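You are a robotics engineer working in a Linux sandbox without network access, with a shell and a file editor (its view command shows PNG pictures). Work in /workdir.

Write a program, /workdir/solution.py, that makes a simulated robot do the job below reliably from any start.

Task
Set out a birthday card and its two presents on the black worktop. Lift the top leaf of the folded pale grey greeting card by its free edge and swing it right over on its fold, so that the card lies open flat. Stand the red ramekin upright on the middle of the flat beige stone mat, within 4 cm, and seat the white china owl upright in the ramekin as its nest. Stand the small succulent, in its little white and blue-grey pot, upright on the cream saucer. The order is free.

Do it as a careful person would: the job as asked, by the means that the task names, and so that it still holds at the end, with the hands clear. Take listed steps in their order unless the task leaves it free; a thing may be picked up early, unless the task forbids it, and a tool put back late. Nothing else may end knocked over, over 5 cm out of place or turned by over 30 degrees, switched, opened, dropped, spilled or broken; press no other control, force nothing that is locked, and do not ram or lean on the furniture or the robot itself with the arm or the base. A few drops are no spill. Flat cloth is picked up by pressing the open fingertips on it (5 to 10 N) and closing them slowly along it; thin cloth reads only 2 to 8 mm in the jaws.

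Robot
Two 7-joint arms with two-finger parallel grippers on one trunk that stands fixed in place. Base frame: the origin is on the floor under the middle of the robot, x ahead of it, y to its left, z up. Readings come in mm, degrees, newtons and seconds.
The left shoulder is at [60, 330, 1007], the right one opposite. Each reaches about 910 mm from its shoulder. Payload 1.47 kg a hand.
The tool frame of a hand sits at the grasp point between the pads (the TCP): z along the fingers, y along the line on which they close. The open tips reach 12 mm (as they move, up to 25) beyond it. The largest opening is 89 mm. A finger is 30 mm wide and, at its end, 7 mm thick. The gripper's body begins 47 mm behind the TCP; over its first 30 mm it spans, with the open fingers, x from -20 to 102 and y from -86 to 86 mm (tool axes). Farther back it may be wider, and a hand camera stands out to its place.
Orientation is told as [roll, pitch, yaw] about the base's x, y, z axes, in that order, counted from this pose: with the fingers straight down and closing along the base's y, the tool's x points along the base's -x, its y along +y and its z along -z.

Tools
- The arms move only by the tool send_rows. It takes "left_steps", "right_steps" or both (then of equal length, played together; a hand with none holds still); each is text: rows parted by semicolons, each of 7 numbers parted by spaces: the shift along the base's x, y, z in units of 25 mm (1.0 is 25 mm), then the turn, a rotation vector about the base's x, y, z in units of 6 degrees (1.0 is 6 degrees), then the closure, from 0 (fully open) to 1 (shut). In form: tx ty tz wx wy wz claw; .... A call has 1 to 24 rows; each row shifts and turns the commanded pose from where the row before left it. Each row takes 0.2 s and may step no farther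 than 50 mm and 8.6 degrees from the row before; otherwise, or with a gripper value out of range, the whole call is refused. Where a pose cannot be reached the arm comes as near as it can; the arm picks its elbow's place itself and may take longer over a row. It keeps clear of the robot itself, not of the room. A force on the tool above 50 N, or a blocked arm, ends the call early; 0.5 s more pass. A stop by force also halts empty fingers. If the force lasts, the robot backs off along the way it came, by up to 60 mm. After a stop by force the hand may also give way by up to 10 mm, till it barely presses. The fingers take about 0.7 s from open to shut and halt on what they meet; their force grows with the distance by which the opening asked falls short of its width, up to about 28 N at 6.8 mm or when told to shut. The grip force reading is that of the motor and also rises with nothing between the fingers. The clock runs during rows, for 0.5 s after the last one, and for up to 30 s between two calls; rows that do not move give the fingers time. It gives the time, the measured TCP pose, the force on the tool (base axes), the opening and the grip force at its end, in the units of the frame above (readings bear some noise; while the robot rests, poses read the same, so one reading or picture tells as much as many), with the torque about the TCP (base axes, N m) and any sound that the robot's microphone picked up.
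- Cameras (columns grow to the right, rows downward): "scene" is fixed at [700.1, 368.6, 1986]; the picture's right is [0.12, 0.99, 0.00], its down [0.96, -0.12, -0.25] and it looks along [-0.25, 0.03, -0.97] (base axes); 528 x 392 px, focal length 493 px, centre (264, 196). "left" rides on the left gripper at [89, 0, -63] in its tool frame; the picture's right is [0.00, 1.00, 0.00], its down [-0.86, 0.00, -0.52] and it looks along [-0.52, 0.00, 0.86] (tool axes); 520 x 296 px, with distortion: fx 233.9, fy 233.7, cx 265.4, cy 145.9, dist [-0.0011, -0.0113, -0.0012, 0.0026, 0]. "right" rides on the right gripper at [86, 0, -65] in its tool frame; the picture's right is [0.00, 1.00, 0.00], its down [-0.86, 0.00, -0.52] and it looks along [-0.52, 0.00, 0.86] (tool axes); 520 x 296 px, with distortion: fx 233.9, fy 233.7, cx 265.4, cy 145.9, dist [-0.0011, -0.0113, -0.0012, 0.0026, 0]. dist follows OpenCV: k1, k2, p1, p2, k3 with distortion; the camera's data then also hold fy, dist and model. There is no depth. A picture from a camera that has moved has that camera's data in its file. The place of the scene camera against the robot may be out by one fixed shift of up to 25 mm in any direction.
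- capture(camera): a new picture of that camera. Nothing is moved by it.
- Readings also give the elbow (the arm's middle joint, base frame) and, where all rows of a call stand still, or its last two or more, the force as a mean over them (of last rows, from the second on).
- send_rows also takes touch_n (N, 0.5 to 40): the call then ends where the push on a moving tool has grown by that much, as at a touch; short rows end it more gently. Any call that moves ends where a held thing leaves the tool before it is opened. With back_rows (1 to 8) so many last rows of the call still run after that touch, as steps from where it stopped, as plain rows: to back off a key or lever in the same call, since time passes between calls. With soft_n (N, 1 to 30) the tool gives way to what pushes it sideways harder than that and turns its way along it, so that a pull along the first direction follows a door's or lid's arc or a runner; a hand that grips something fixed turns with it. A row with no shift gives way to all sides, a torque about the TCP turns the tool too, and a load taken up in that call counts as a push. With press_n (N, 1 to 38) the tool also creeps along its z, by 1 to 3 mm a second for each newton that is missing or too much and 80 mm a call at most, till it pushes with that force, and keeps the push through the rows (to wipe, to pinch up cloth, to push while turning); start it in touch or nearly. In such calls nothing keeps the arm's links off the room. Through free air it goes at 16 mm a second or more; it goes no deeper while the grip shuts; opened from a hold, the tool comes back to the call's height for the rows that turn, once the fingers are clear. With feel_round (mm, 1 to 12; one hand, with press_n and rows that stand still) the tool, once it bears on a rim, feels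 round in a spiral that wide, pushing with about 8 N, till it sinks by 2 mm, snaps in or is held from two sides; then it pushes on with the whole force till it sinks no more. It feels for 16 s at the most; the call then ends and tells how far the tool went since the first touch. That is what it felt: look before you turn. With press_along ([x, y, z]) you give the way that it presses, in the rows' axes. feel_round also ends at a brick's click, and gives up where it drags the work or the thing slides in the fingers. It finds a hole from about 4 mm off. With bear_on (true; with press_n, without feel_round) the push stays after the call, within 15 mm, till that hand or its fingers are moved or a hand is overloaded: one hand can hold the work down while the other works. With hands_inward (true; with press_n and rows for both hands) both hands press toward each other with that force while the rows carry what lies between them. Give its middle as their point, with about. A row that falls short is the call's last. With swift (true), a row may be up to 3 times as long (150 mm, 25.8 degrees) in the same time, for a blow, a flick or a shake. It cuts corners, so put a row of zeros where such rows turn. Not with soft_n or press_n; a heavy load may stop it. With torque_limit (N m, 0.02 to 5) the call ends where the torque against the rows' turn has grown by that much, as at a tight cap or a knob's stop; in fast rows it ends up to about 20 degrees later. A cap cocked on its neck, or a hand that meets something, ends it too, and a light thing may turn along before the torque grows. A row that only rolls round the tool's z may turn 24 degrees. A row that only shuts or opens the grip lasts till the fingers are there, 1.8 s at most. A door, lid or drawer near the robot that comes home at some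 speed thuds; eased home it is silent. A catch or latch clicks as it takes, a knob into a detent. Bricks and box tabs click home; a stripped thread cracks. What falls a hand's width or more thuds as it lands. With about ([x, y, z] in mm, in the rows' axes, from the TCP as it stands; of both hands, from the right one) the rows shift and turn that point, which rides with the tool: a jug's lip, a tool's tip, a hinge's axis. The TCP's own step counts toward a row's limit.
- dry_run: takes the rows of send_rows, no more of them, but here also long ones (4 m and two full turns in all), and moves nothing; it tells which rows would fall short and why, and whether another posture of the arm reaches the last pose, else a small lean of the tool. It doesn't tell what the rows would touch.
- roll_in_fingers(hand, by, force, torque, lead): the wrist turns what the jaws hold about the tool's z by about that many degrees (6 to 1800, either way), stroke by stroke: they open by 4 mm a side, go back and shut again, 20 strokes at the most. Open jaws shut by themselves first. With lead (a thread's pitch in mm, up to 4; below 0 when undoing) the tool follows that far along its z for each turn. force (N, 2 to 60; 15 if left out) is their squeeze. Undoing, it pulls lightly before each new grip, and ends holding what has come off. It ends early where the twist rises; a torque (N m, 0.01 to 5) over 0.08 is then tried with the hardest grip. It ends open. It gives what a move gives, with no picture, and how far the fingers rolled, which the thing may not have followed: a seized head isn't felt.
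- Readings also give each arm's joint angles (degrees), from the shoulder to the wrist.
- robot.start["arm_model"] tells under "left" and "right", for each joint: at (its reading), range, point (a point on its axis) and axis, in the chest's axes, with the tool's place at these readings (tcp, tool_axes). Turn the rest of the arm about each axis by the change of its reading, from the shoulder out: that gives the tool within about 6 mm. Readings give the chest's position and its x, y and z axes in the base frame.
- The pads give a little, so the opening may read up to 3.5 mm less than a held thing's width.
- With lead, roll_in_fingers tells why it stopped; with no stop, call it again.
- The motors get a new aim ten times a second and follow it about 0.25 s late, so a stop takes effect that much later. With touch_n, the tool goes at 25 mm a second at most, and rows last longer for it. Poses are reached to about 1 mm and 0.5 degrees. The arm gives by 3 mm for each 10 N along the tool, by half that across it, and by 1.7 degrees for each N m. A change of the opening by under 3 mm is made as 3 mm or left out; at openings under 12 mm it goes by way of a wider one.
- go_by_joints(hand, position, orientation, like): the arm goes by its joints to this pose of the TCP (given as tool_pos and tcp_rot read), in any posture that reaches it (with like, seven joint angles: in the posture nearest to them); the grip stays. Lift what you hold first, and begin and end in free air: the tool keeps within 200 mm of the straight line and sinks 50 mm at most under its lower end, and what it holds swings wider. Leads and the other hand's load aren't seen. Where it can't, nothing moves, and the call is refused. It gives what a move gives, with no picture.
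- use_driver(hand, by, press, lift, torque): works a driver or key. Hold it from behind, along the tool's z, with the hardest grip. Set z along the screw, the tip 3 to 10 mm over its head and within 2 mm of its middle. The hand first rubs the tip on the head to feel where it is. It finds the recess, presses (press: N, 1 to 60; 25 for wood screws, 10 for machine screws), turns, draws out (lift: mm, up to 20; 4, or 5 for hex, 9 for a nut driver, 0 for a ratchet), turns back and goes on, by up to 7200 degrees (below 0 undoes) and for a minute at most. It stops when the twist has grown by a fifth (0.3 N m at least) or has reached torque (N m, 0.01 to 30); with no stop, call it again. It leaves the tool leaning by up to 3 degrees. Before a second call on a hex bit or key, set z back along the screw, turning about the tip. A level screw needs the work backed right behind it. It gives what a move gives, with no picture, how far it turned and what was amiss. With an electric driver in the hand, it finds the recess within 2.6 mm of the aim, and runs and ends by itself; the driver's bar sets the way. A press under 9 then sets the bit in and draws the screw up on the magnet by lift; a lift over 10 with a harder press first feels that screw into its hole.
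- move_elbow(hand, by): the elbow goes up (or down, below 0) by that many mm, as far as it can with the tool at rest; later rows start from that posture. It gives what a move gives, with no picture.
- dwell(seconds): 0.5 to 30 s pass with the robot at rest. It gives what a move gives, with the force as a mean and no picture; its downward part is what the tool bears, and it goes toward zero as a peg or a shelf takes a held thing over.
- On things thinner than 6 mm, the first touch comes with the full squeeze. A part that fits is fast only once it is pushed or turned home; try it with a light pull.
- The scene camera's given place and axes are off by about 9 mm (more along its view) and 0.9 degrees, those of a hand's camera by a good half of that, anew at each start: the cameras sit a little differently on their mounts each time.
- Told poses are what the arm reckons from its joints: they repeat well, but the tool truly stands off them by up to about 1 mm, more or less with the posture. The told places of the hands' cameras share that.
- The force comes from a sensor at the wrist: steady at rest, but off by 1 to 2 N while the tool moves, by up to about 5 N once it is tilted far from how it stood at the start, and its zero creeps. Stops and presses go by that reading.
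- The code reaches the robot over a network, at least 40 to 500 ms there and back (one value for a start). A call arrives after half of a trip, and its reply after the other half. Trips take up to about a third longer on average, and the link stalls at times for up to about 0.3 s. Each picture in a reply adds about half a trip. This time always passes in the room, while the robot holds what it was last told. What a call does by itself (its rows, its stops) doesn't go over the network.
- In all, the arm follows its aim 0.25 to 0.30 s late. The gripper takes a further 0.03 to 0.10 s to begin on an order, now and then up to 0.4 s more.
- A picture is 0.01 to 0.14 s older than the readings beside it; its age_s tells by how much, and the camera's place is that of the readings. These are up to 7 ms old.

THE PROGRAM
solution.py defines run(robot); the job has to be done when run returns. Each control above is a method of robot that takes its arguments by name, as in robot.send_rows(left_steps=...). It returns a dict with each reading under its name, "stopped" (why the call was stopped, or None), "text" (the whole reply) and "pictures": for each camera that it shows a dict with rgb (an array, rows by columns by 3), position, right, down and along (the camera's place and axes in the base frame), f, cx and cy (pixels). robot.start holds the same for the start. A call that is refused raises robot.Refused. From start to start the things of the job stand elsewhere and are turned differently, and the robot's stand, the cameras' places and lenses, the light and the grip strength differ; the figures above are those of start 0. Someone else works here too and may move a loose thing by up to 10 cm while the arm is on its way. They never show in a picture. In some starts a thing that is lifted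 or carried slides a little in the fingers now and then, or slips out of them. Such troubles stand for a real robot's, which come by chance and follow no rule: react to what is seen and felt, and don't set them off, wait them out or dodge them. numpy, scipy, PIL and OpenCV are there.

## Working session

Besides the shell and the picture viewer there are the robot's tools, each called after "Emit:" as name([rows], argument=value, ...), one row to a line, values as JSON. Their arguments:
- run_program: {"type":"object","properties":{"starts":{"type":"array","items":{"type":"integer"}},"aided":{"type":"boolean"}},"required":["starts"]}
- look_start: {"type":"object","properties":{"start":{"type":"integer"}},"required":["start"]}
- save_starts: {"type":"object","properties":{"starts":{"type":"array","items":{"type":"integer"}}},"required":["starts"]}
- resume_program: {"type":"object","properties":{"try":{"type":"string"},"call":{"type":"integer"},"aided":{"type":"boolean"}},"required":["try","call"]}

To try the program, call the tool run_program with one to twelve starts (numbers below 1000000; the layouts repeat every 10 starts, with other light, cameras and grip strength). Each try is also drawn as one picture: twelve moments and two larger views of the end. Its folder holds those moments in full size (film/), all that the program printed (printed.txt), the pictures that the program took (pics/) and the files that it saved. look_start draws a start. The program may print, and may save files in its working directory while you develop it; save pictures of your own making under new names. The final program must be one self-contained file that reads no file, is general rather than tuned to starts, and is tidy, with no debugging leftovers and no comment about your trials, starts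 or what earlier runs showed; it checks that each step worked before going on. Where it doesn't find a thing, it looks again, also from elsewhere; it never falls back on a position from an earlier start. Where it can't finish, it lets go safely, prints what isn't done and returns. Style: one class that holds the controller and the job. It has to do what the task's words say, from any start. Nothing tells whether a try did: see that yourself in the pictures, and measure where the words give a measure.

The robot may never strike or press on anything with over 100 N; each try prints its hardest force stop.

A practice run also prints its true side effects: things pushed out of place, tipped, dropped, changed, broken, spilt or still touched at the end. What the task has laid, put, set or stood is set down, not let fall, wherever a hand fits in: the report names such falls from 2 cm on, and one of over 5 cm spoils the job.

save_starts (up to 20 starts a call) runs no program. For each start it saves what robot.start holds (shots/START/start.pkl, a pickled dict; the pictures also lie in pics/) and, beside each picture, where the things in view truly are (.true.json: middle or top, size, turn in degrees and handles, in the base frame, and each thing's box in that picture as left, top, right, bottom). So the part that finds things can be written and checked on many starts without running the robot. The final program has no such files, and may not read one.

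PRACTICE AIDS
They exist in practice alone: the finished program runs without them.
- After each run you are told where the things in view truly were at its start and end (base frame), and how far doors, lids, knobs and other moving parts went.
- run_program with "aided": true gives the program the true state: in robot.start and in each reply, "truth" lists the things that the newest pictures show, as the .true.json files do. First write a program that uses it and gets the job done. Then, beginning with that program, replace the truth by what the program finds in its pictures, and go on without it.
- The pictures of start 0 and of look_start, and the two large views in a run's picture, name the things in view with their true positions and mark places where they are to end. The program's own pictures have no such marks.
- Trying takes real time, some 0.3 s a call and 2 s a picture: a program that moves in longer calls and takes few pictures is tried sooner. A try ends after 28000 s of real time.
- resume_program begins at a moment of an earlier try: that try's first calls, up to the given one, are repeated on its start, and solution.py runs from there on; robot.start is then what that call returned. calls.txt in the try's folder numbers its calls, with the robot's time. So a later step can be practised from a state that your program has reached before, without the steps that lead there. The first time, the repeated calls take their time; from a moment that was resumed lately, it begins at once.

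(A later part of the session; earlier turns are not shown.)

Emit:
run_program(starts=[5000,5001,5002,5003,5004,5005,5006,5007,5008,5009,5016,5012], aided=false)

```text
start 5000: the program ran to its end; ended at 291 s after 171 calls; force stops 0; side effects: none; picture: runs/036_start5000/film.png
truly, at the start (base frame, mm): greeting card back leaf middle [400.0, 195.0, 951.0], turned to 31.9 degrees (shut 0.0, open 180.0); ramekin middle [405.0, 435.0, 933.0], turned 44.0 degrees; stone plant mat middle [540.0, 748.0, 914.0], turned 1.0 degrees; white china owl middle [672.0, 416.0, 958.0], turned -82.0 degrees; ramekin top [405.0, 435.0, 918.0], turned 44.0 degrees; small succulent middle [560.0, 390.0, 956.0], turned -124.0 degrees; saucer top [682.0, 184.0, 916.0], turned 166.0 degrees; greeting card middle [400.0, 207.0, 910.0], turned 0.0 degrees; front left hob knob middle [360.0, -205.0, 862.0], turned to 0.0 degrees (shut 0.0, open -270.0); rear left hob knob middle [360.0, -275.0, 862.0], turned to 0.0 degrees (shut 0.0, open -270.0)
truly, at the end (base frame, mm): greeting card back leaf middle [398.0, 60.0, 910.0], turned to 180.0 degrees (shut 0.0, open 180.0); ramekin middle [539.0, 746.0, 941.0], turned 55.0 degrees; stone plant mat middle [540.0, 748.0, 914.0], turned 1.0 degrees; white china owl middle [538.0, 746.0, 974.0], turned -58.0 degrees; small succulent middle [683.0, 185.0, 963.0], turned -143.0 degrees; greeting card middle [398.0, 208.0, 910.0], turned 0.0 degrees; scone middle [688.0, -318.0, 985.0]; scone middle [743.0, -383.0, 1064.0]; scone middle [729.0, -346.0, 1024.0]; rear right hob knob middle [360.0, -345.0, 862.0], turned to 0.0 degrees (shut 0.0, open -270.0); rear left hob knob middle [360.0, -275.0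, 862.0], turned to 0.0 degrees (shut 0.0, open -270.0); front right hob knob middle [360.0, -415.0, 862.0], turned to 0.0 degrees (shut 0.0, open -270.0); scone middle [728.0, -386.0, 985.0]; front left hob knob middle [360.0, -205.0, 862.0], turned to 0.0 degrees (shut 0.0, open -270.0); scone middle [754.0, -424.0, 1024.0]; scone middle [732.0, -465.0, 985.0]
truly, parts that move: greeting card back leaf turns from 0 (shut) to 180 (open) degrees: 31.9 at the start, 31.9 to 180 on the way, 180 at the end; front left hob knob turns from 0 (shut) to -270 (open) degrees: 0 at the start, 0 to 0 on the way, 0 at the end; rear left hob knob turns from 0 (shut) to -270 (open) degrees: 0 at the start, 0 to 0 on the way, 0 at the end; rear right hob knob turns from 0 (shut) to -270 (open) degrees: 0 at the start, 0 to 0 on the way, 0 at the end; front right hob knob turns from 0 (shut) to -270 (open) degrees: 0 at the start, 0 to 0 on the way, 0 at the end; star lamp button slides from 0 (shut) to 4 (open) mm: -0 at the start, -0 to -0 on the way, -0 at the end; left unit top drawer slides from 0 (shut) to 420 (open) mm: 0 at the start, 0 to 0 on the way, 0 at the end; left unit middle drawer slides from 0 (shut) to 420 (open) mm: 0 at the start, 0 to 0 on the way, 0 at the end
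All done.

start 5001: the program ran to its end; ended at 288 s after 178 calls; force stops 0; side effects: none; picture: runs/036_start5001/film.png
truly, at the start (base frame, mm): greeting card back leaf middle [400.0, 145.0, 951.0], turned to 31.9 degrees (shut 0.0, open 180.0); ramekin middle [398.0, 358.0, 933.0], turned 103.0 degrees; stone plant mat middle [532.0, 660.0, 914.0], turned -159.0 degrees; white china owl middle [533.0, 457.0, 958.0], turned -88.0 degrees; ramekin top [398.0, 358.0, 918.0], turned 103.0 degrees; small succulent middle [544.0, 308.0, 956.0], turned -143.0 degrees; saucer top [617.0, -29.0, 916.0], turned 58.0 degrees; greeting card middle [400.0, 157.0, 910.0], turned 0.0 degrees; saucer middle [617.0, -29.0, 920.0], turned 58.0 degrees; front left hob knob middle [360.0, -255.0, 862.0], turned to 0.0 degrees (shut 0.0, open -270.0)
truly, at the end (base frame, mm): greeting card back leaf middle [400.0, 10.0, 910.0], turned to 180.0 degrees (shut 0.0, open 180.0); ramekin middle [532.0, 659.0, 941.0], turned 124.0 degrees; stone plant mat middle [532.0, 660.0, 914.0], turned -159.0 degrees; white china owl middle [531.0, 659.0, 974.0], turned -78.0 degrees; ramekin top [532.0, 659.0, 926.0], turned 124.0 degrees; small succulent middle [616.0, -28.0, 963.0], turned -173.0 degrees; saucer top [617.0, -29.0, 916.0], turned 58.0 degrees; scone middle [688.0, -368.0, 985.0]; greeting card middle [398.0, 158.0, 910.0], turned 1.0 degrees; scone middle [729.0, -396.0, 1024.0]; rear left hob knob middle [360.0, -325.0, 862.0], turned to 0.0 degrees (shut 0.0, open -270.0); scone middle [743.0, -433.0, 1064.0]; rear right hob knob middle [360.0, -395.0, 862.0], turned to 0.0 degrees (shut 0.0, open -270.0); front left hob knob middle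 [360.0, -255.0, 862.0], turned to 0.0 degrees (shut 0.0, open -270.0); front right hob knob middle [360.0, -465.0, 862.0], turned to 0.0 degrees (shut 0.0, open -270.0); scone middle [728.0, -436.0, 985.0]
truly, parts that move: greeting card back leaf turns from 0 (shut) to 180 (open) degrees: 31.9 at the start, 31.9 to 180 on the way, 180 at the end; front left hob knob turns from 0 (shut) to -270 (open) degrees: 0 at the start, 0 to 0 on the way, 0 at the end; rear left hob knob turns from 0 (shut) to -270 (open) degrees: 0 at the start, 0 to 0 on the way, 0 at the end; rear right hob knob turns from 0 (shut) to -270 (open) degrees: 0 at the start, 0 to 0 on the way, 0 at the end; front right hob knob turns from 0 (shut) to -270 (open) degrees: 0 at the start, 0 to 0 on the way, 0 at the end; left unit top drawer slides from 0 (shut) to 420 (open) mm: 0 at the start, 0 to 0 on the way, 0 at the end; star lamp button slides from 0 (shut) to 4 (open) mm: -0 at the start, -0 to -0 on the way, -0 at the end; left unit middle drawer slides from 0 (shut) to 420 (open) mm: 0 at the start, 0 to 0 on the way, 0 at the end
All done.

start 5002: the program ran to its end; ended at 342 s after 204 calls; force stops 0; side effects: none; picture: runs/036_start5002/film.png
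truly, at the start (base frame, mm): greeting card back leaf middle [400.0, 145.0, 951.0], turned to 31.9 degrees (shut 0.0, open 180.0); ramekin middle [476.0, 407.0, 933.0], turned -150.0 degrees; stone plant mat middle [552.0, 748.0, 914.0], turned 148.0 degrees; white china owl middle [613.0, 456.0, 958.0], turned -79.0 degrees; ramekin top [476.0, 407.0, 918.0], turned -150.0 degrees; small succulent middle [636.0, 343.0, 956.0], turned -139.0 degrees; saucer top [649.0, 63.0, 916.0], turned 18.0 degrees; greeting card middle [400.0, 157.0, 910.0], turned 0.0 degrees
truly, at the end (base frame, mm): greeting card back leaf middle [403.0, 10.0, 910.0], turned to 180.0 degrees (shut 0.0, open 180.0); ramekin middle [551.0, 746.0, 941.0], turned -137.0 degrees; stone plant mat middle [552.0, 748.0, 914.0], turned 148.0 degrees; white china owl middle [551.0, 746.0, 974.0], turned -57.0 degrees; small succulent middle [648.0, 65.0, 963.0], turned -168.0 degrees; scone middle [688.0, -368.0, 985.0]; greeting card middle [405.0, 158.0, 910.0], turned -1.0 degrees; scone middle [729.0, -396.0, 1024.0]; rear left hob knob middle [360.0, -325.0, 862.0], turned to 0.0 degrees (shut 0.0, open -270.0); scone middle [743.0, -433.0, 1064.0]; rear right hob knob middle [360.0, -395.0, 862.0], turned to 0.0 degrees (shut 0.0, open -270.0); front left hob knob middle [360.0, -255.0, 862.0], turned to 0.0 degrees (shut 0.0, open -270.0); front right hob knob middle [360.0, -465.0, 862.0], turned to 0.0 degrees (shut 0.0, open -270.0); scone middle [728.0, -436.0, 985.0]; grey butter dish cover middle [765.0, -258.0, 1010.0], turned -88.0 degrees; scone middle [754.0, -474.0, 1024.0]
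truly, parts that move: greeting card back leaf turns from 0 (shut) to 180 (open) degrees: 31.9 at the start, 31.9 to 180 on the way, 180 at the end; rear left hob knob turns from 0 (shut) to -270 (open) degrees: 0 at the start, 0 to 0 on the way, 0 at the end; rear right hob knob turns from 0 (shut) to -270 (open) degrees: 0 at the start, 0 to 0 on the way, 0 at the end; front left hob knob turns from 0 (shut) to -270 (open) degrees: 0 at the start, 0 to 0 on the way, 0 at the end; front right hob knob turns from 0 (shut) to -270 (open) degrees: 0 at the start, 0 to 0 on the way, 0 at the end; star lamp button slides from 0 (shut) to 4 (open) mm: -0 at the start, -0 to -0 on the way, -0 at the end; left unit top drawer slides from 0 (shut) to 420 (open) mm: 0 at the start, 0 to 0 on the way, 0 at the end; left unit middle drawer slides from 0 (shut) to 420 (open) mm: 0 at the start, 0 to 0 on the way, 0 at the end
Trouble: the succulent slid in the fingers
All done.

start 5003: the program ran to its end; ended at 377 s after 205 calls; force stops 0; side effects: none; picture: runs/036_start5003/film.png
truly, at the start (base frame, mm): greeting card back leaf middle [350.0, 145.0, 951.0], turned to 31.9 degrees (shut 0.0, open 180.0); ramekin middle [326.0, 316.0, 933.0], turned 58.0 degrees; stone plant mat middle [464.0, 651.0, 914.0], turned 103.0 degrees; white china owl middle [631.0, 456.0, 958.0], turned -5.0 degrees; ramekin top [326.0, 316.0, 918.0], turned 58.0 degrees; small succulent middle [522.0, 316.0, 956.0], turned -113.0 degrees; saucer top [627.0, -34.0, 916.0], turned -95.0 degrees; scone middle [638.0, -368.0, 985.0]; scone middle [679.0, -396.0, 1024.0]; rear left hob knob middle [310.0, -325.0, 862.0], turned to 0.0 degrees (shut 0.0, open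 -270.0); rear right hob knob middle [310.0, -395.0, 862.0], turned to 0.0 degrees (shut 0.0, open -270.0); front left hob knob middle [310.0, -255.0, 862.0], turned to 0.0 degrees (shut 0.0, open -270.0); scone middle [678.0, -436.0, 985.0]; front right hob knob middle [310.0, -465.0, 862.0], turned to 0.0 degrees (shut 0.0, open -270.0); grey butter dish cover middle [715.0, -258.0, 1010.0], turned -88.0 degrees; scone middle [718.0, -370.0, 985.0]
truly, at the end (base frame, mm): greeting card back leaf middle [351.0, 9.0, 910.0], turned to 180.0 degrees (shut 0.0, open 180.0); ramekin middle [463.0, 651.0, 941.0], turned 89.0 degrees; stone plant mat middle [464.0, 651.0, 914.0], turned 103.0 degrees; white china owl middle [462.0, 653.0, 974.0], turned 8.0 degrees; small succulent middle [626.0, -34.0, 963.0], turned -140.0 degrees; saucer top [627.0, -34.0, 916.0], turned -95.0 degrees; scone middle [638.0, -368.0, 985.0]; scone middle [679.0, -396.0, 1024.0]; scone middle [693.0, -433.0, 1064.0]; scone middle [678.0, -436.0, 985.0]; grey butter dish cover middle [715.0, -258.0, 1010.0], turned -88.0 degrees; scone middle [704.0, -474.0, 1024.0]; greeting card middle [350.0, 157.0, 910.0], turned 0.0 degrees; scone middle [718.0, -370.0, 985.0]; rear left hob knob middle [310.0, -325.0, 862.0], turned to 0.0 degrees (shut 0.0, open -270.0); grey butter dish middle [715.0, -258.0, 974.0], turned -88.0 degrees
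truly, parts that move: greeting card back leaf turns from 0 (shut) to 180 (open) degrees: 31.9 at the start, 31.9 to 180 on the way, 180 at the end; rear left hob knob turns from 0 (shut) to -270 (open) degrees: 0 at the start, 0 to 0 on the way, 0 at the end; rear right hob knob turns from 0 (shut) to -270 (open) degrees: 0 at the start, 0 to 0 on the way, 0 at the end; front left hob knob turns from 0 (shut) to -270 (open) degrees: 0 at the start, 0 to 0 on the way, 0 at the end; front right hob knob turns from 0 (shut) to -270 (open) degrees: 0 at the start, 0 to 0 on the way, 0 at the end; left unit top drawer slides from 0 (shut) to 420 (open) mm: 0 at the start, 0 to 0 on the way, 0 at the end; star lamp button slides from 0 (shut) to 4 (open) mm: -0 at the start, -0 to -0 on the way, -0 at the end
Trouble: the succulent slid in the fingers
All done.

start 5004: the program ran to its end; ended at 351 s after 185 calls; force stops 0; side effects: none; picture: runs/036_start5004/film.png
truly, at the start (base frame, mm): greeting card back leaf middle [400.0, 195.0, 951.0], turned to 31.9 degrees (shut 0.0, open 180.0); ramekin middle [454.0, 468.0, 933.0], turned 129.0 degrees; stone plant mat middle [570.0, 798.0, 914.0], turned 15.0 degrees; white china owl middle [644.0, 514.0, 958.0], turned 93.0 degrees; ramekin top [454.0, 468.0, 918.0], turned 129.0 degrees; small succulent middle [537.0, 212.0, 956.0], turned -53.0 degrees; saucer top [525.0, 13.0, 916.0], turned -11.0 degrees; saucer middle [525.0, 13.0, 920.0], turned -11.0 degrees; greeting card middle [400.0, 207.0, 910.0], turned 0.0 degrees; front left hob knob middle [360.0, -205.0, 862.0], turned to 0.0 degrees (shut 0.0, open -270.0); rear left hob knob middle [360.0, -275.0, 862.0], turned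 to 0.0 degrees (shut 0.0, open -270.0)
truly, at the end (base frame, mm): greeting card back leaf middle [392.0, 56.0, 910.0], turned to 180.0 degrees (shut 0.0, open 180.0); ramekin middle [573.0, 796.0, 941.0], turned 127.0 degrees; stone plant mat middle [570.0, 798.0, 914.0], turned 15.0 degrees; white china owl middle [573.0, 796.0, 974.0], turned 103.0 degrees; small succulent middle [525.0, 14.0, 963.0], turned -74.0 degrees; saucer top [525.0, 13.0, 916.0], turned -11.0 degrees; greeting card middle [393.0, 205.0, 910.0], turned 0.0 degrees; scone middle [688.0, -318.0, 985.0]; scone middle [743.0, -383.0, 1064.0]; scone middle [729.0, -346.0, 1024.0]; rear right hob knob middle [360.0, -345.0, 862.0], turned to 0.0 degrees (shut 0.0, open -270.0); rear left hob knob middle [360.0, -275.0, 862.0], turned to 0.0 degrees (shut 0.0, open -270.0); front right hob knob middle [360.0, -415.0, 862.0], turned to 0.0 degrees (shut 0.0, open -270.0); scone middle [728.0, -386.0, 985.0]; front left hob knob middle [360.0, -205.0, 862.0], turned to 0.0 degrees (shut 0.0, open -270.0); scone middle [754.0, -424.0, 1024.0]
truly, parts that move: greeting card back leaf turns from 0 (shut) to 180 (open) degrees: 31.9 at the start, 31.7 to 180 on the way, 180 at the end; front left hob knob turns from 0 (shut) to -270 (open) degrees: 0 at the start, 0 to 0 on the way, 0 at the end; rear left hob knob turns from 0 (shut) to -270 (open) degrees: 0 at the start, 0 to 0 on the way, 0 at the end; rear right hob knob turns from 0 (shut) to -270 (open) degrees: 0 at the start, 0 to 0 on the way, 0 at the end; front right hob knob turns from 0 (shut) to -270 (open) degrees: 0 at the start, 0 to 0 on the way, 0 at the end; star lamp button slides from 0 (shut) to 4 (open) mm: -0 at the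 start, -0 to -0 on the way, -0 at the end
All done.

start 5005: the program ran to its end; ended at 365 s after 202 calls; force stops 0; side effects: none; picture: runs/036_start5005/film.png
truly, at the start (base frame, mm): greeting card back leaf middle [400.0, 245.0, 951.0], turned to 31.9 degrees (shut 0.0, open 180.0); ramekin middle [426.0, 489.0, 933.0], turned -63.0 degrees; stone plant mat middle [341.0, 723.0, 914.0], turned 77.0 degrees; white china owl middle [616.0, 523.0, 958.0], turned -104.0 degrees; ramekin top [426.0, 489.0, 918.0], turned -63.0 degrees; small succulent middle [669.0, 416.0, 956.0], turned -179.0 degrees; saucer top [657.0, 211.0, 916.0], turned -172.0 degrees; greeting card middle [400.0, 257.0, 910.0], turned 0.0 degrees; front left hob knob middle [360.0, -155.0, 862.0], turned to 0.0 degrees (shut 0.0, open -270.0); rear left hob knob middle [360.0, -225.0, 862.0], turned to 0.0 degrees (shut 0.0, open -270.0); rear right hob knob middle [360.0, -295.0, 862.0], turned to 0.0 degrees (shut 0.0, open -270.0)
truly, at the end (base frame, mm): greeting card back leaf middle [403.0, 105.0, 910.0], turned to 180.0 degrees (shut 0.0, open 180.0); ramekin middle [341.0, 723.0, 941.0], turned -63.0 degrees; stone plant mat middle [341.0, 723.0, 914.0], turned 77.0 degrees; white china owl middle [343.0, 723.0, 974.0], turned -74.0 degrees; small succulent middle [658.0, 211.0, 963.0], turned 177.0 degrees; greeting card middle [402.0, 253.0, 910.0], turned 0.0 degrees; scone middle [743.0, -333.0, 1064.0]; scone middle [688.0, -268.0, 985.0]; scone middle [729.0, -296.0, 1024.0]; rear right hob knob middle [360.0, -295.0, 862.0], turned to 0.0 degrees (shut 0.0, open -270.0); front right hob knob middle [360.0, -365.0, 862.0], turned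 to 0.0 degrees (shut 0.0, open -270.0); scone middle [728.0, -336.0, 985.0]; rear left hob knob middle [360.0, -225.0, 862.0], turned to 0.0 degrees (shut 0.0, open -270.0); scone middle [754.0, -374.0, 1024.0]; top left oven knob middle [360.0, -455.0, 862.0], turned to 0.0 degrees (shut 0.0, open 270.0); scone middle [732.0, -415.0, 985.0]
truly, parts that move: greeting card back leaf turns from 0 (shut) to 180 (open) degrees: 31.9 at the start, 31.9 to 180 on the way, 180 at the end; front left hob knob turns from 0 (shut) to -270 (open) degrees: 0 at the start, 0 to 0 on the way, 0 at the end; rear left hob knob turns from 0 (shut) to -270 (open) degrees: 0 at the start, 0 to 0 on the way, 0 at the end; rear right hob knob turns from 0 (shut) to -270 (open) degrees: 0 at the start, 0 to 0 on the way, 0 at the end; front right hob knob turns from 0 (shut) to -270 (open) degrees: 0 at the start, 0 to 0 on the way, 0 at the end; top left oven knob turns from 0 (shut) to 270 (open) degrees: 0 at the start, 0 to 0 on the way, 0 at the end; left unit top drawer slides from 0 (shut) to 420 (open) mm: 0 at the start, 0 to 0 on the way, 0 at the end; left unit middle drawer slides from 0 (shut) to 420 (open) mm: 0 at the start, 0 to 0 on the way, 0 at the end
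Trouble: the owl is no longer where it was
All done.

start 5006: the program ran to its end; ended at 310 s after 165 calls; force stops 0; side effects: none; picture: runs/036_start5006/film.png
truly, at the start (base frame, mm): greeting card back leaf middle [450.0, 195.0, 951.0], turned to 31.9 degrees (shut 0.0, open 180.0); ramekin middle [433.0, 464.0, 933.0], turned -164.0 degrees; stone plant mat middle [342.0, 651.0, 914.0], turned -159.0 degrees; white china owl middle [558.0, 452.0, 958.0], turned 159.0 degrees; ramekin top [433.0, 464.0, 918.0], turned -164.0 degrees; small succulent middle [704.0, 395.0, 956.0], turned 90.0 degrees; saucer top [661.0, 237.0, 916.0], turned 34.0 degrees; greeting card middle [450.0, 207.0, 910.0], turned 0.0 degrees; front left hob knob middle [410.0, -205.0, 862.0], turned to 0.0 degrees (shut 0.0, open -270.0); rear left hob knob middle [410.0, -275.0, 862.0], turned to 0.0 degrees (shut 0.0, open -270.0)
truly, at the end (base frame, mm): greeting card back leaf middle [452.0, 59.0, 910.0], turned to 180.0 degrees (shut 0.0, open 180.0); ramekin middle [343.0, 650.0, 941.0], turned -160.0 degrees; stone plant mat middle [342.0, 651.0, 914.0], turned -159.0 degrees; white china owl middle [345.0, 648.0, 974.0], turned 169.0 degrees; small succulent middle [662.0, 240.0, 963.0], turned 75.0 degrees; greeting card middle [452.0, 207.0, 910.0], turned 0.0 degrees; rear right hob knob middle [410.0, -345.0, 862.0], turned to 0.0 degrees (shut 0.0, open -270.0); rear left hob knob middle [410.0, -275.0, 862.0], turned to 0.0 degrees (shut 0.0, open -270.0); front right hob knob middle [410.0, -415.0, 862.0], turned to 0.0 degrees (shut 0.0, open -270.0); front left hob knob middle [410.0, -205.0, 862.0], turned to 0.0 degrees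 (shut 0.0, open -270.0); scone middle [738.0, -318.0, 985.0]; saucer middle [661.0, 237.0, 920.0], turned 34.0 degrees; top left oven knob middle [410.0, -505.0, 862.0], turned to 0.0 degrees (shut 0.0, open 270.0); scone middle [779.0, -346.0, 1024.0]; scone middle [778.0, -386.0, 985.0]; scone middle [804.0, -424.0, 1024.0]
truly, parts that move: greeting card back leaf turns from 0 (shut) to 180 (open) degrees: 31.9 at the start, 31.9 to 180 on the way, 180 at the end; front left hob knob turns from 0 (shut) to -270 (open) degrees: 0 at the start, 0 to 0 on the way, 0 at the end; rear left hob knob turns from 0 (shut) to -270 (open) degrees: 0 at the start, 0 to 0 on the way, 0 at the end; rear right hob knob turns from 0 (shut) to -270 (open) degrees: 0 at the start, 0 to 0 on the way, 0 at the end; front right hob knob turns from 0 (shut) to -270 (open) degrees: 0 at the start, 0 to 0 on the way, 0 at the end; top left oven knob turns from 0 (shut) to 270 (open) degrees: 0 at the start, 0 to 0 on the way, 0 at the end; bottom left oven knob turns from 0 (shut) to 270 (open) degrees: 0 at the start, 0 to 0 on the way, 0 at the end; left unit top drawer slides from 0 (shut) to 420 (open) mm: 0 at the start, 0 to 0 on the way, 0 at the end
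All done.

start 5007: the program ran to its end; ended at 331 s after 176 calls; force stops 0; side effects: none; picture: runs/036_start5007/film.png
truly, at the start (base frame, mm): greeting card back leaf middle [450.0, 145.0, 951.0], turned to 31.9 degrees (shut 0.0, open 180.0); ramekin middle [474.0, 419.0, 933.0], turned -47.0 degrees; stone plant mat middle [479.0, 677.0, 914.0], turned -150.0 degrees; white china owl middle [633.0, 412.0, 958.0], turned -78.0 degrees; ramekin top [474.0, 419.0, 918.0], turned -47.0 degrees; small succulent middle [720.0, 246.0, 956.0], turned -108.0 degrees; saucer top [643.0, 27.0, 916.0], turned 62.0 degrees; greeting card middle [450.0, 157.0, 910.0], turned 0.0 degrees; saucer middle [643.0, 27.0, 920.0], turned 62.0 degrees; front left hob knob middle [410.0, -255.0, 862.0], turned to 0.0 degrees (shut 0.0, open -270.0); rear left hob knob middle [410.0, -325.0, 862.0], turned to 0.0 degrees (shut 0.0, open -270.0)
truly, at the end (base frame, mm): greeting card back leaf middle [451.0, 9.0, 910.0], turned to 180.0 degrees (shut 0.0, open 180.0); ramekin middle [480.0, 676.0, 941.0], turned -33.0 degrees; stone plant mat middle [479.0, 677.0, 914.0], turned -150.0 degrees; white china owl middle [479.0, 678.0, 974.0], turned -63.0 degrees; ramekin top [480.0, 676.0, 926.0], turned -33.0 degrees; small succulent middle [644.0, 25.0, 963.0], turned -129.0 degrees; saucer top [643.0, 27.0, 916.0], turned 62.0 degrees; greeting card middle [451.0, 158.0, 910.0], turned 0.0 degrees; rear left hob knob middle [410.0, -325.0, 862.0], turned to 0.0 degrees (shut 0.0, open -270.0); rear right hob knob middle [410.0, -395.0, 862.0], turned to 0.0 degrees (shut 0.0, open -270.0); front left hob knob middle [410.0, -255.0, 862.0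], turned to 0.0 degrees (shut 0.0, open -270.0); front right hob knob middle [410.0, -465.0, 862.0], turned to 0.0 degrees (shut 0.0, open -270.0); scone middle [738.0, -368.0, 985.0]; scone middle [793.0, -433.0, 1064.0]; top left oven knob middle [410.0, -555.0, 862.0], turned to 0.0 degrees (shut 0.0, open 270.0); scone middle [778.0, -436.0, 985.0]
truly, parts that move: greeting card back leaf turns from 0 (shut) to 180 (open) degrees: 31.9 at the start, 31.9 to 180 on the way, 180 at the end; front left hob knob turns from 0 (shut) to -270 (open) degrees: 0 at the start, 0 to 0 on the way, 0 at the end; rear left hob knob turns from 0 (shut) to -270 (open) degrees: 0 at the start, 0 to 0 on the way, 0 at the end; rear right hob knob turns from 0 (shut) to -270 (open) degrees: 0 at the start, 0 to 0 on the way, 0 at the end; front right hob knob turns from 0 (shut) to -270 (open) degrees: 0 at the start, 0 to 0 on the way, 0 at the end; top left oven knob turns from 0 (shut) to 270 (open) degrees: 0 at the start, 0 to 0 on the way, 0 at the end; left unit top drawer slides from 0 (shut) to 420 (open) mm: 0 at the start, 0 to 0 on the way, 0 at the end; star lamp button slides from 0 (shut) to 4 (open) mm: -0 at the start, -0 to -0 on the way, -0 at the end
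All done.

start 5008: the program ran to its end; ended at 313 s after 175 calls; force stops 0; side effects: none; picture: runs/036_start5008/film.png
truly, at the start (base frame, mm): greeting card back leaf middle [400.0, 195.0, 951.0], turned to 31.9 degrees (shut 0.0, open 180.0); ramekin middle [365.0, 375.0, 933.0], turned 75.0 degrees; stone plant mat middle [604.0, 716.0, 914.0], turned -110.0 degrees; white china owl middle [673.0, 504.0, 958.0], turned -85.0 degrees; ramekin top [365.0, 375.0, 918.0], turned 75.0 degrees; small succulent middle [568.0, 341.0, 956.0], turned 21.0 degrees; saucer top [675.0, 107.0, 916.0], turned 39.0 degrees; greeting card middle [400.0, 207.0, 910.0], turned 0.0 degrees; front left hob knob middle [360.0, -205.0, 862.0], turned to 0.0 degrees (shut 0.0, open -270.0); two-tone candle jar middle [777.0, 561.0, 965.0], turned -90.0 degrees
truly, at the end (base frame, mm): greeting card back leaf middle [400.0, 57.0, 910.0], turned to 180.0 degrees (shut 0.0, open 180.0); ramekin middle [603.0, 715.0, 941.0], turned 66.0 degrees; stone plant mat middle [604.0, 716.0, 914.0], turned -110.0 degrees; white china owl middle [602.0, 714.0, 974.0], turned -75.0 degrees; small succulent middle [675.0, 106.0, 963.0], turned 0.0 degrees; greeting card middle [403.0, 206.0, 910.0], turned -1.0 degrees; scone middle [688.0, -318.0, 985.0]; scone middle [743.0, -383.0, 1064.0]; scone middle [729.0, -346.0, 1024.0]; rear right hob knob middle [360.0, -345.0, 862.0], turned to 0.0 degrees (shut 0.0, open -270.0); rear left hob knob middle [360.0, -275.0, 862.0], turned to 0.0 degrees (shut 0.0, open -270.0); front right hob knob middle [360.0, -415.0, 862.0], turned to 0.0 degrees (shut 0.0, open -270.0); scone middle [728.0, -386.0,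 985.0]; front left hob knob middle [360.0, -205.0, 862.0], turned to 0.0 degrees (shut 0.0, open -270.0); scone middle [732.0, -465.0, 985.0]; top left oven knob middle [360.0, -505.0, 862.0], turned to 0.0 degrees (shut 0.0, open 270.0)
truly, parts that move: greeting card back leaf turns from 0 (shut) to 180 (open) degrees: 31.9 at the start, 31.9 to 180 on the way, 180 at the end; front left hob knob turns from 0 (shut) to -270 (open) degrees: 0 at the start, 0 to 0 on the way, 0 at the end; rear right hob knob turns from 0 (shut) to -270 (open) degrees: 0 at the start, 0 to 0 on the way, 0 at the end; rear left hob knob turns from 0 (shut) to -270 (open) degrees: 0 at the start, 0 to 0 on the way, 0 at the end; front right hob knob turns from 0 (shut) to -270 (open) degrees: 0 at the start, 0 to 0 on the way, 0 at the end; left unit top drawer slides from 0 (shut) to 420 (open) mm: 0 at the start, 0 to 0 on the way, 0 at the end; star lamp button slides from 0 (shut) to 4 (open) mm: -0 at the start, -0 to -0 on the way, -0 at the end; left unit middle drawer slides from 0 (shut) to 420 (open) mm: 0 at the start, 0 to 0 on the way, 0 at the end
All done.

start 5009: the program ran to its end; ended at 380 s after 193 calls; force stops 0; side effects: none; picture: runs/036_start5009/film.png
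truly, at the start (base frame, mm): greeting card back leaf middle [400.0, 195.0, 951.0], turned to 31.9 degrees (shut 0.0, open 180.0); ramekin middle [355.0, 439.0, 933.0], turned -84.0 degrees; stone plant mat middle [294.0, 657.0, 914.0], turned -134.0 degrees; white china owl middle [613.0, 461.0, 958.0], turned 170.0 degrees; ramekin top [355.0, 439.0, 918.0], turned -84.0 degrees; small succulent middle [572.0, 194.0, 956.0], turned -89.0 degrees; saucer top [533.0, 12.0, 916.0], turned -98.0 degrees; greeting card middle [400.0, 207.0, 910.0], turned 0.0 degrees; saucer middle [533.0, 12.0, 920.0], turned -98.0 degrees; front left hob knob middle [360.0, -205.0, 862.0], turned to 0.0 degrees (shut 0.0, open -270.0)
truly, at the end (base frame, mm): greeting card back leaf middle [400.0, 59.0, 910.0], turned to 180.0 degrees (shut 0.0, open 180.0); ramekin middle [295.0, 657.0, 941.0], turned -66.0 degrees; stone plant mat middle [294.0, 657.0, 914.0], turned -134.0 degrees; white china owl middle [294.0, 657.0, 974.0], turned -178.0 degrees; small succulent middle [534.0, 13.0, 963.0], turned -108.0 degrees; saucer top [533.0, 12.0, 916.0], turned -98.0 degrees; greeting card middle [403.0, 207.0, 910.0], turned -1.0 degrees; scone middle [688.0, -318.0, 985.0]; scone middle [743.0, -383.0, 1064.0]; scone middle [729.0, -346.0, 1024.0]; rear right hob knob middle [360.0, -345.0, 862.0], turned to 0.0 degrees (shut 0.0, open -270.0); rear left hob knob middle [360.0, -275.0, 862.0], turned to 0.0 degrees (shut 0.0, open -270.0); front right hob knob middle [360.0, -415.0, 862.0], turned to 0.0 degrees (shut 0.0, open -270.0); scone middle [728.0, -386.0, 985.0]; front left hob knob middle [360.0, -205.0, 862.0], turned to 0.0 degrees (shut 0.0, open -270.0); scone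 middle [732.0, -465.0, 985.0]
truly, parts that move: greeting card back leaf turns from 0 (shut) to 180 (open) degrees: 31.9 at the start, 31.9 to 180 on the way, 180 at the end; front left hob knob turns from 0 (shut) to -270 (open) degrees: 0 at the start, 0 to 0 on the way, 0 at the end; rear right hob knob turns from 0 (shut) to -270 (open) degrees: 0 at the start, 0 to 0 on the way, 0 at the end; rear left hob knob turns from 0 (shut) to -270 (open) degrees: 0 at the start, 0 to 0 on the way, 0 at the end; front right hob knob turns from 0 (shut) to -270 (open) degrees: 0 at the start, 0 to 0 on the way, 0 at the end; left unit top drawer slides from 0 (shut) to 420 (open) mm: 0 at the start, 0 to 0 on the way, 0 at the end; left unit middle drawer slides from 0 (shut) to 420 (open) mm: 0 at the start, 0 to 0 on the way, 0 at the end
Trouble: the ramekin is no longer where it was
All done.

start 5016: the program ran to its end; ended at 283 s after 167 calls; force stops 0; side effects: none; picture: runs/036_start5016/film.png
truly, at the start (base frame, mm): greeting card back leaf middle [450.0, 195.0, 951.0], turned to 31.9 degrees (shut 0.0, open 180.0); ramekin middle [433.0, 464.0, 933.0], turned -164.0 degrees; stone plant mat middle [342.0, 651.0, 914.0], turned -159.0 degrees; white china owl middle [558.0, 452.0, 958.0], turned 159.0 degrees; ramekin top [433.0, 464.0, 918.0], turned -164.0 degrees; small succulent middle [704.0, 395.0, 956.0], turned 90.0 degrees; saucer top [661.0, 237.0, 916.0], turned 34.0 degrees; greeting card middle [450.0, 207.0, 910.0], turned 0.0 degrees; front left hob knob middle [410.0, -205.0, 862.0], turned to 0.0 degrees (shut 0.0, open -270.0); rear left hob knob middle [410.0, -275.0, 862.0], turned to 0.0 degrees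 (shut 0.0, open -270.0)
truly, at the end (base frame, mm): ramekin middle [340.0, 648.0, 941.0], turned -159.0 degrees; stone plant mat middle [342.0, 651.0, 914.0], turned -159.0 degrees; white china owl middle [341.0, 648.0, 974.0], turned 169.0 degrees; small succulent middle [662.0, 237.0, 963.0], turned 75.0 degrees; saucer top [661.0, 237.0, 916.0], turned 34.0 degrees; greeting card middle [452.0, 207.0, 910.0], turned -1.0 degrees; rear right hob knob middle [410.0, -345.0, 862.0], turned to 0.0 degrees (shut 0.0, open -270.0); rear left hob knob middle [410.0, -275.0, 862.0], turned to 0.0 degrees (shut 0.0, open -270.0); front right hob knob middle [410.0, -415.0, 862.0], turned to 0.0 degrees (shut 0.0, open -270.0); front left hob knob middle [410.0, -205.0, 862.0], turned to 0.0 degrees (shut 0.0, open -270.0); scone middle [738.0, -318.0, 985.0]; saucer middle [661.0, 237.0, 920.0], turned 34.0 degrees; top left oven knob middle [410.0, -505.0, 862.0], turned to 0.0 degrees (shut 0.0, open 270.0); scone middle [779.0, -346.0, 1024.0]; scone middle [778.0, -386.0, 985.0]; bottom left oven knob middle [410.0, -575.0, 862.0], turned to 0.0 degrees (shut 0.0, open 270.0)
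truly, parts that move: greeting card back leaf turns from 0 (shut) to 180 (open) degrees: 31.9 at the start, 31.9 to 180 on the way, 180 at the end; front left hob knob turns from 0 (shut) to -270 (open) degrees: 0 at the start, 0 to 0 on the way, 0 at the end; rear left hob knob turns from 0 (shut) to -270 (open) degrees: 0 at the start, 0 to 0 on the way, 0 at the end; rear right hob knob turns from 0 (shut) to -270 (open) degrees: 0 at the start, 0 to 0 on the way, 0 at the end; front right hob knob turns from 0 (shut) to -270 (open) degrees: 0 at the start, 0 to 0 on the way, 0 at the end; top left oven knob turns from 0 (shut) to 270 (open) degrees: 0 at the start, 0 to 0 on the way, 0 at the end; bottom left oven knob turns from 0 (shut) to 270 (open) degrees: 0 at the start, 0 to 0 on the way, 0 at the end; left unit top drawer slides from 0 (shut) to 420 (open) mm: 0 at the start, 0 to 0 on the way, 0 at the end
All done.

start 5012: the program ran to its end; ended at 426 s after 250 calls; force stops 0; side effects: none; picture: runs/036_start5012/film.png
truly, at the start (base frame, mm): greeting card back leaf middle [400.0, 145.0, 951.0], turned to 31.9 degrees (shut 0.0, open 180.0); ramekin middle [476.0, 407.0, 933.0], turned -150.0 degrees; stone plant mat middle [552.0, 748.0, 914.0], turned 148.0 degrees; white china owl middle [613.0, 456.0, 958.0], turned -79.0 degrees; ramekin top [476.0, 407.0, 918.0], turned -150.0 degrees; small succulent middle [636.0, 343.0, 956.0], turned -139.0 degrees; saucer top [649.0, 63.0, 916.0], turned 18.0 degrees; greeting card middle [400.0, 157.0, 910.0], turned 0.0 degrees; saucer middle [649.0, 63.0, 920.0], turned 18.0 degrees; front left hob knob middle [360.0, -255.0, 862.0], turned to 0.0 degrees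 (shut 0.0, open -270.0)
truly, at the end (base frame, mm): greeting card back leaf middle [401.0, 10.0, 910.0], turned to 180.0 degrees (shut 0.0, open 180.0); ramekin middle [549.0, 745.0, 941.0], turned -130.0 degrees; stone plant mat middle [552.0, 748.0, 914.0], turned 148.0 degrees; white china owl middle [550.0, 744.0, 974.0], turned -60.0 degrees; ramekin top [549.0, 745.0, 926.0], turned -130.0 degrees; small succulent middle [649.0, 62.0, 963.0], turned -175.0 degrees; scone middle [688.0, -368.0, 985.0]; greeting card middle [401.0, 158.0, 910.0], turned 0.0 degrees; scone middle [729.0, -396.0, 1024.0]; rear left hob knob middle [360.0, -325.0, 862.0], turned to 0.0 degrees (shut 0.0, open -270.0); scone middle [743.0, -433.0, 1064.0]; rear right hob knob middle [360.0, -395.0, 862.0], turned to 0.0 degrees (shut 0.0, open -270.0); front left hob knob middle [360.0, -255.0, 862.0], turned to 0.0 degrees (shut 0.0, open -270.0); front right hob knob middle [360.0, -465.0, 862.0], turned to 0.0 degrees (shut 0.0, open -270.0); scone middle [728.0, -436.0, 985.0]; grey butter dish cover middle [765.0, -258.0, 1010.0], turned -88.0 degrees
truly, parts that move: greeting card back leaf turns from 0 (shut) to 180 (open) degrees: 31.9 at the start, 31.9 to 180 on the way, 180 at the end; front left hob knob turns from 0 (shut) to -270 (open) degrees: 0 at the start, 0 to 0 on the way, 0 at the end; rear left hob knob turns from 0 (shut) to -270 (open) degrees: 0 at the start, 0 to 0 on the way, 0 at the end; rear right hob knob turns from 0 (shut) to -270 (open) degrees: 0 at the start, 0 to 0 on the way, 0 at the end; front right hob knob turns from 0 (shut) to -270 (open) degrees: 0 at the start, 0 to 0 on the way, 0 at the end; star lamp button slides from 0 (shut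) to 4 (open) mm: -0 at the start, -0 to -0 on the way, -0 at the end; left unit top drawer slides from 0 (shut) to 420 (open) mm: 0 at the start, 0 to 0 on the way, 0 at the end; left unit middle drawer slides from 0 (shut) to 420 (open) mm: 0 at the start, 0 to 0 on the way, 0 at the end
Trouble: the succulent slid in the fingers
Trouble: the succulent slid in the fingers
Trouble: the succulent is no longer where it was
All done.
```

View /workdir/runs/036_start5012/film.png

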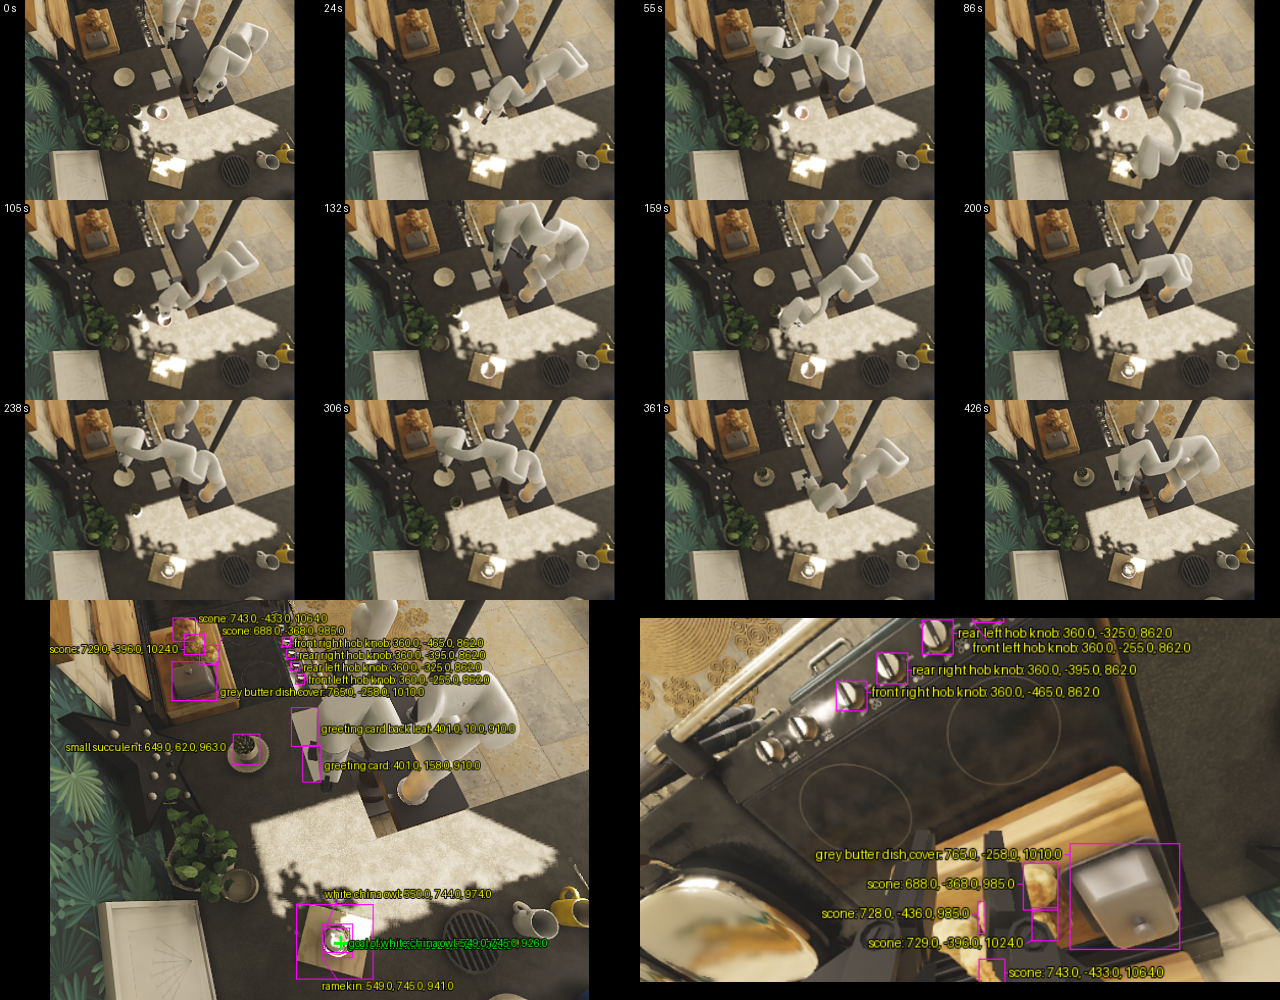

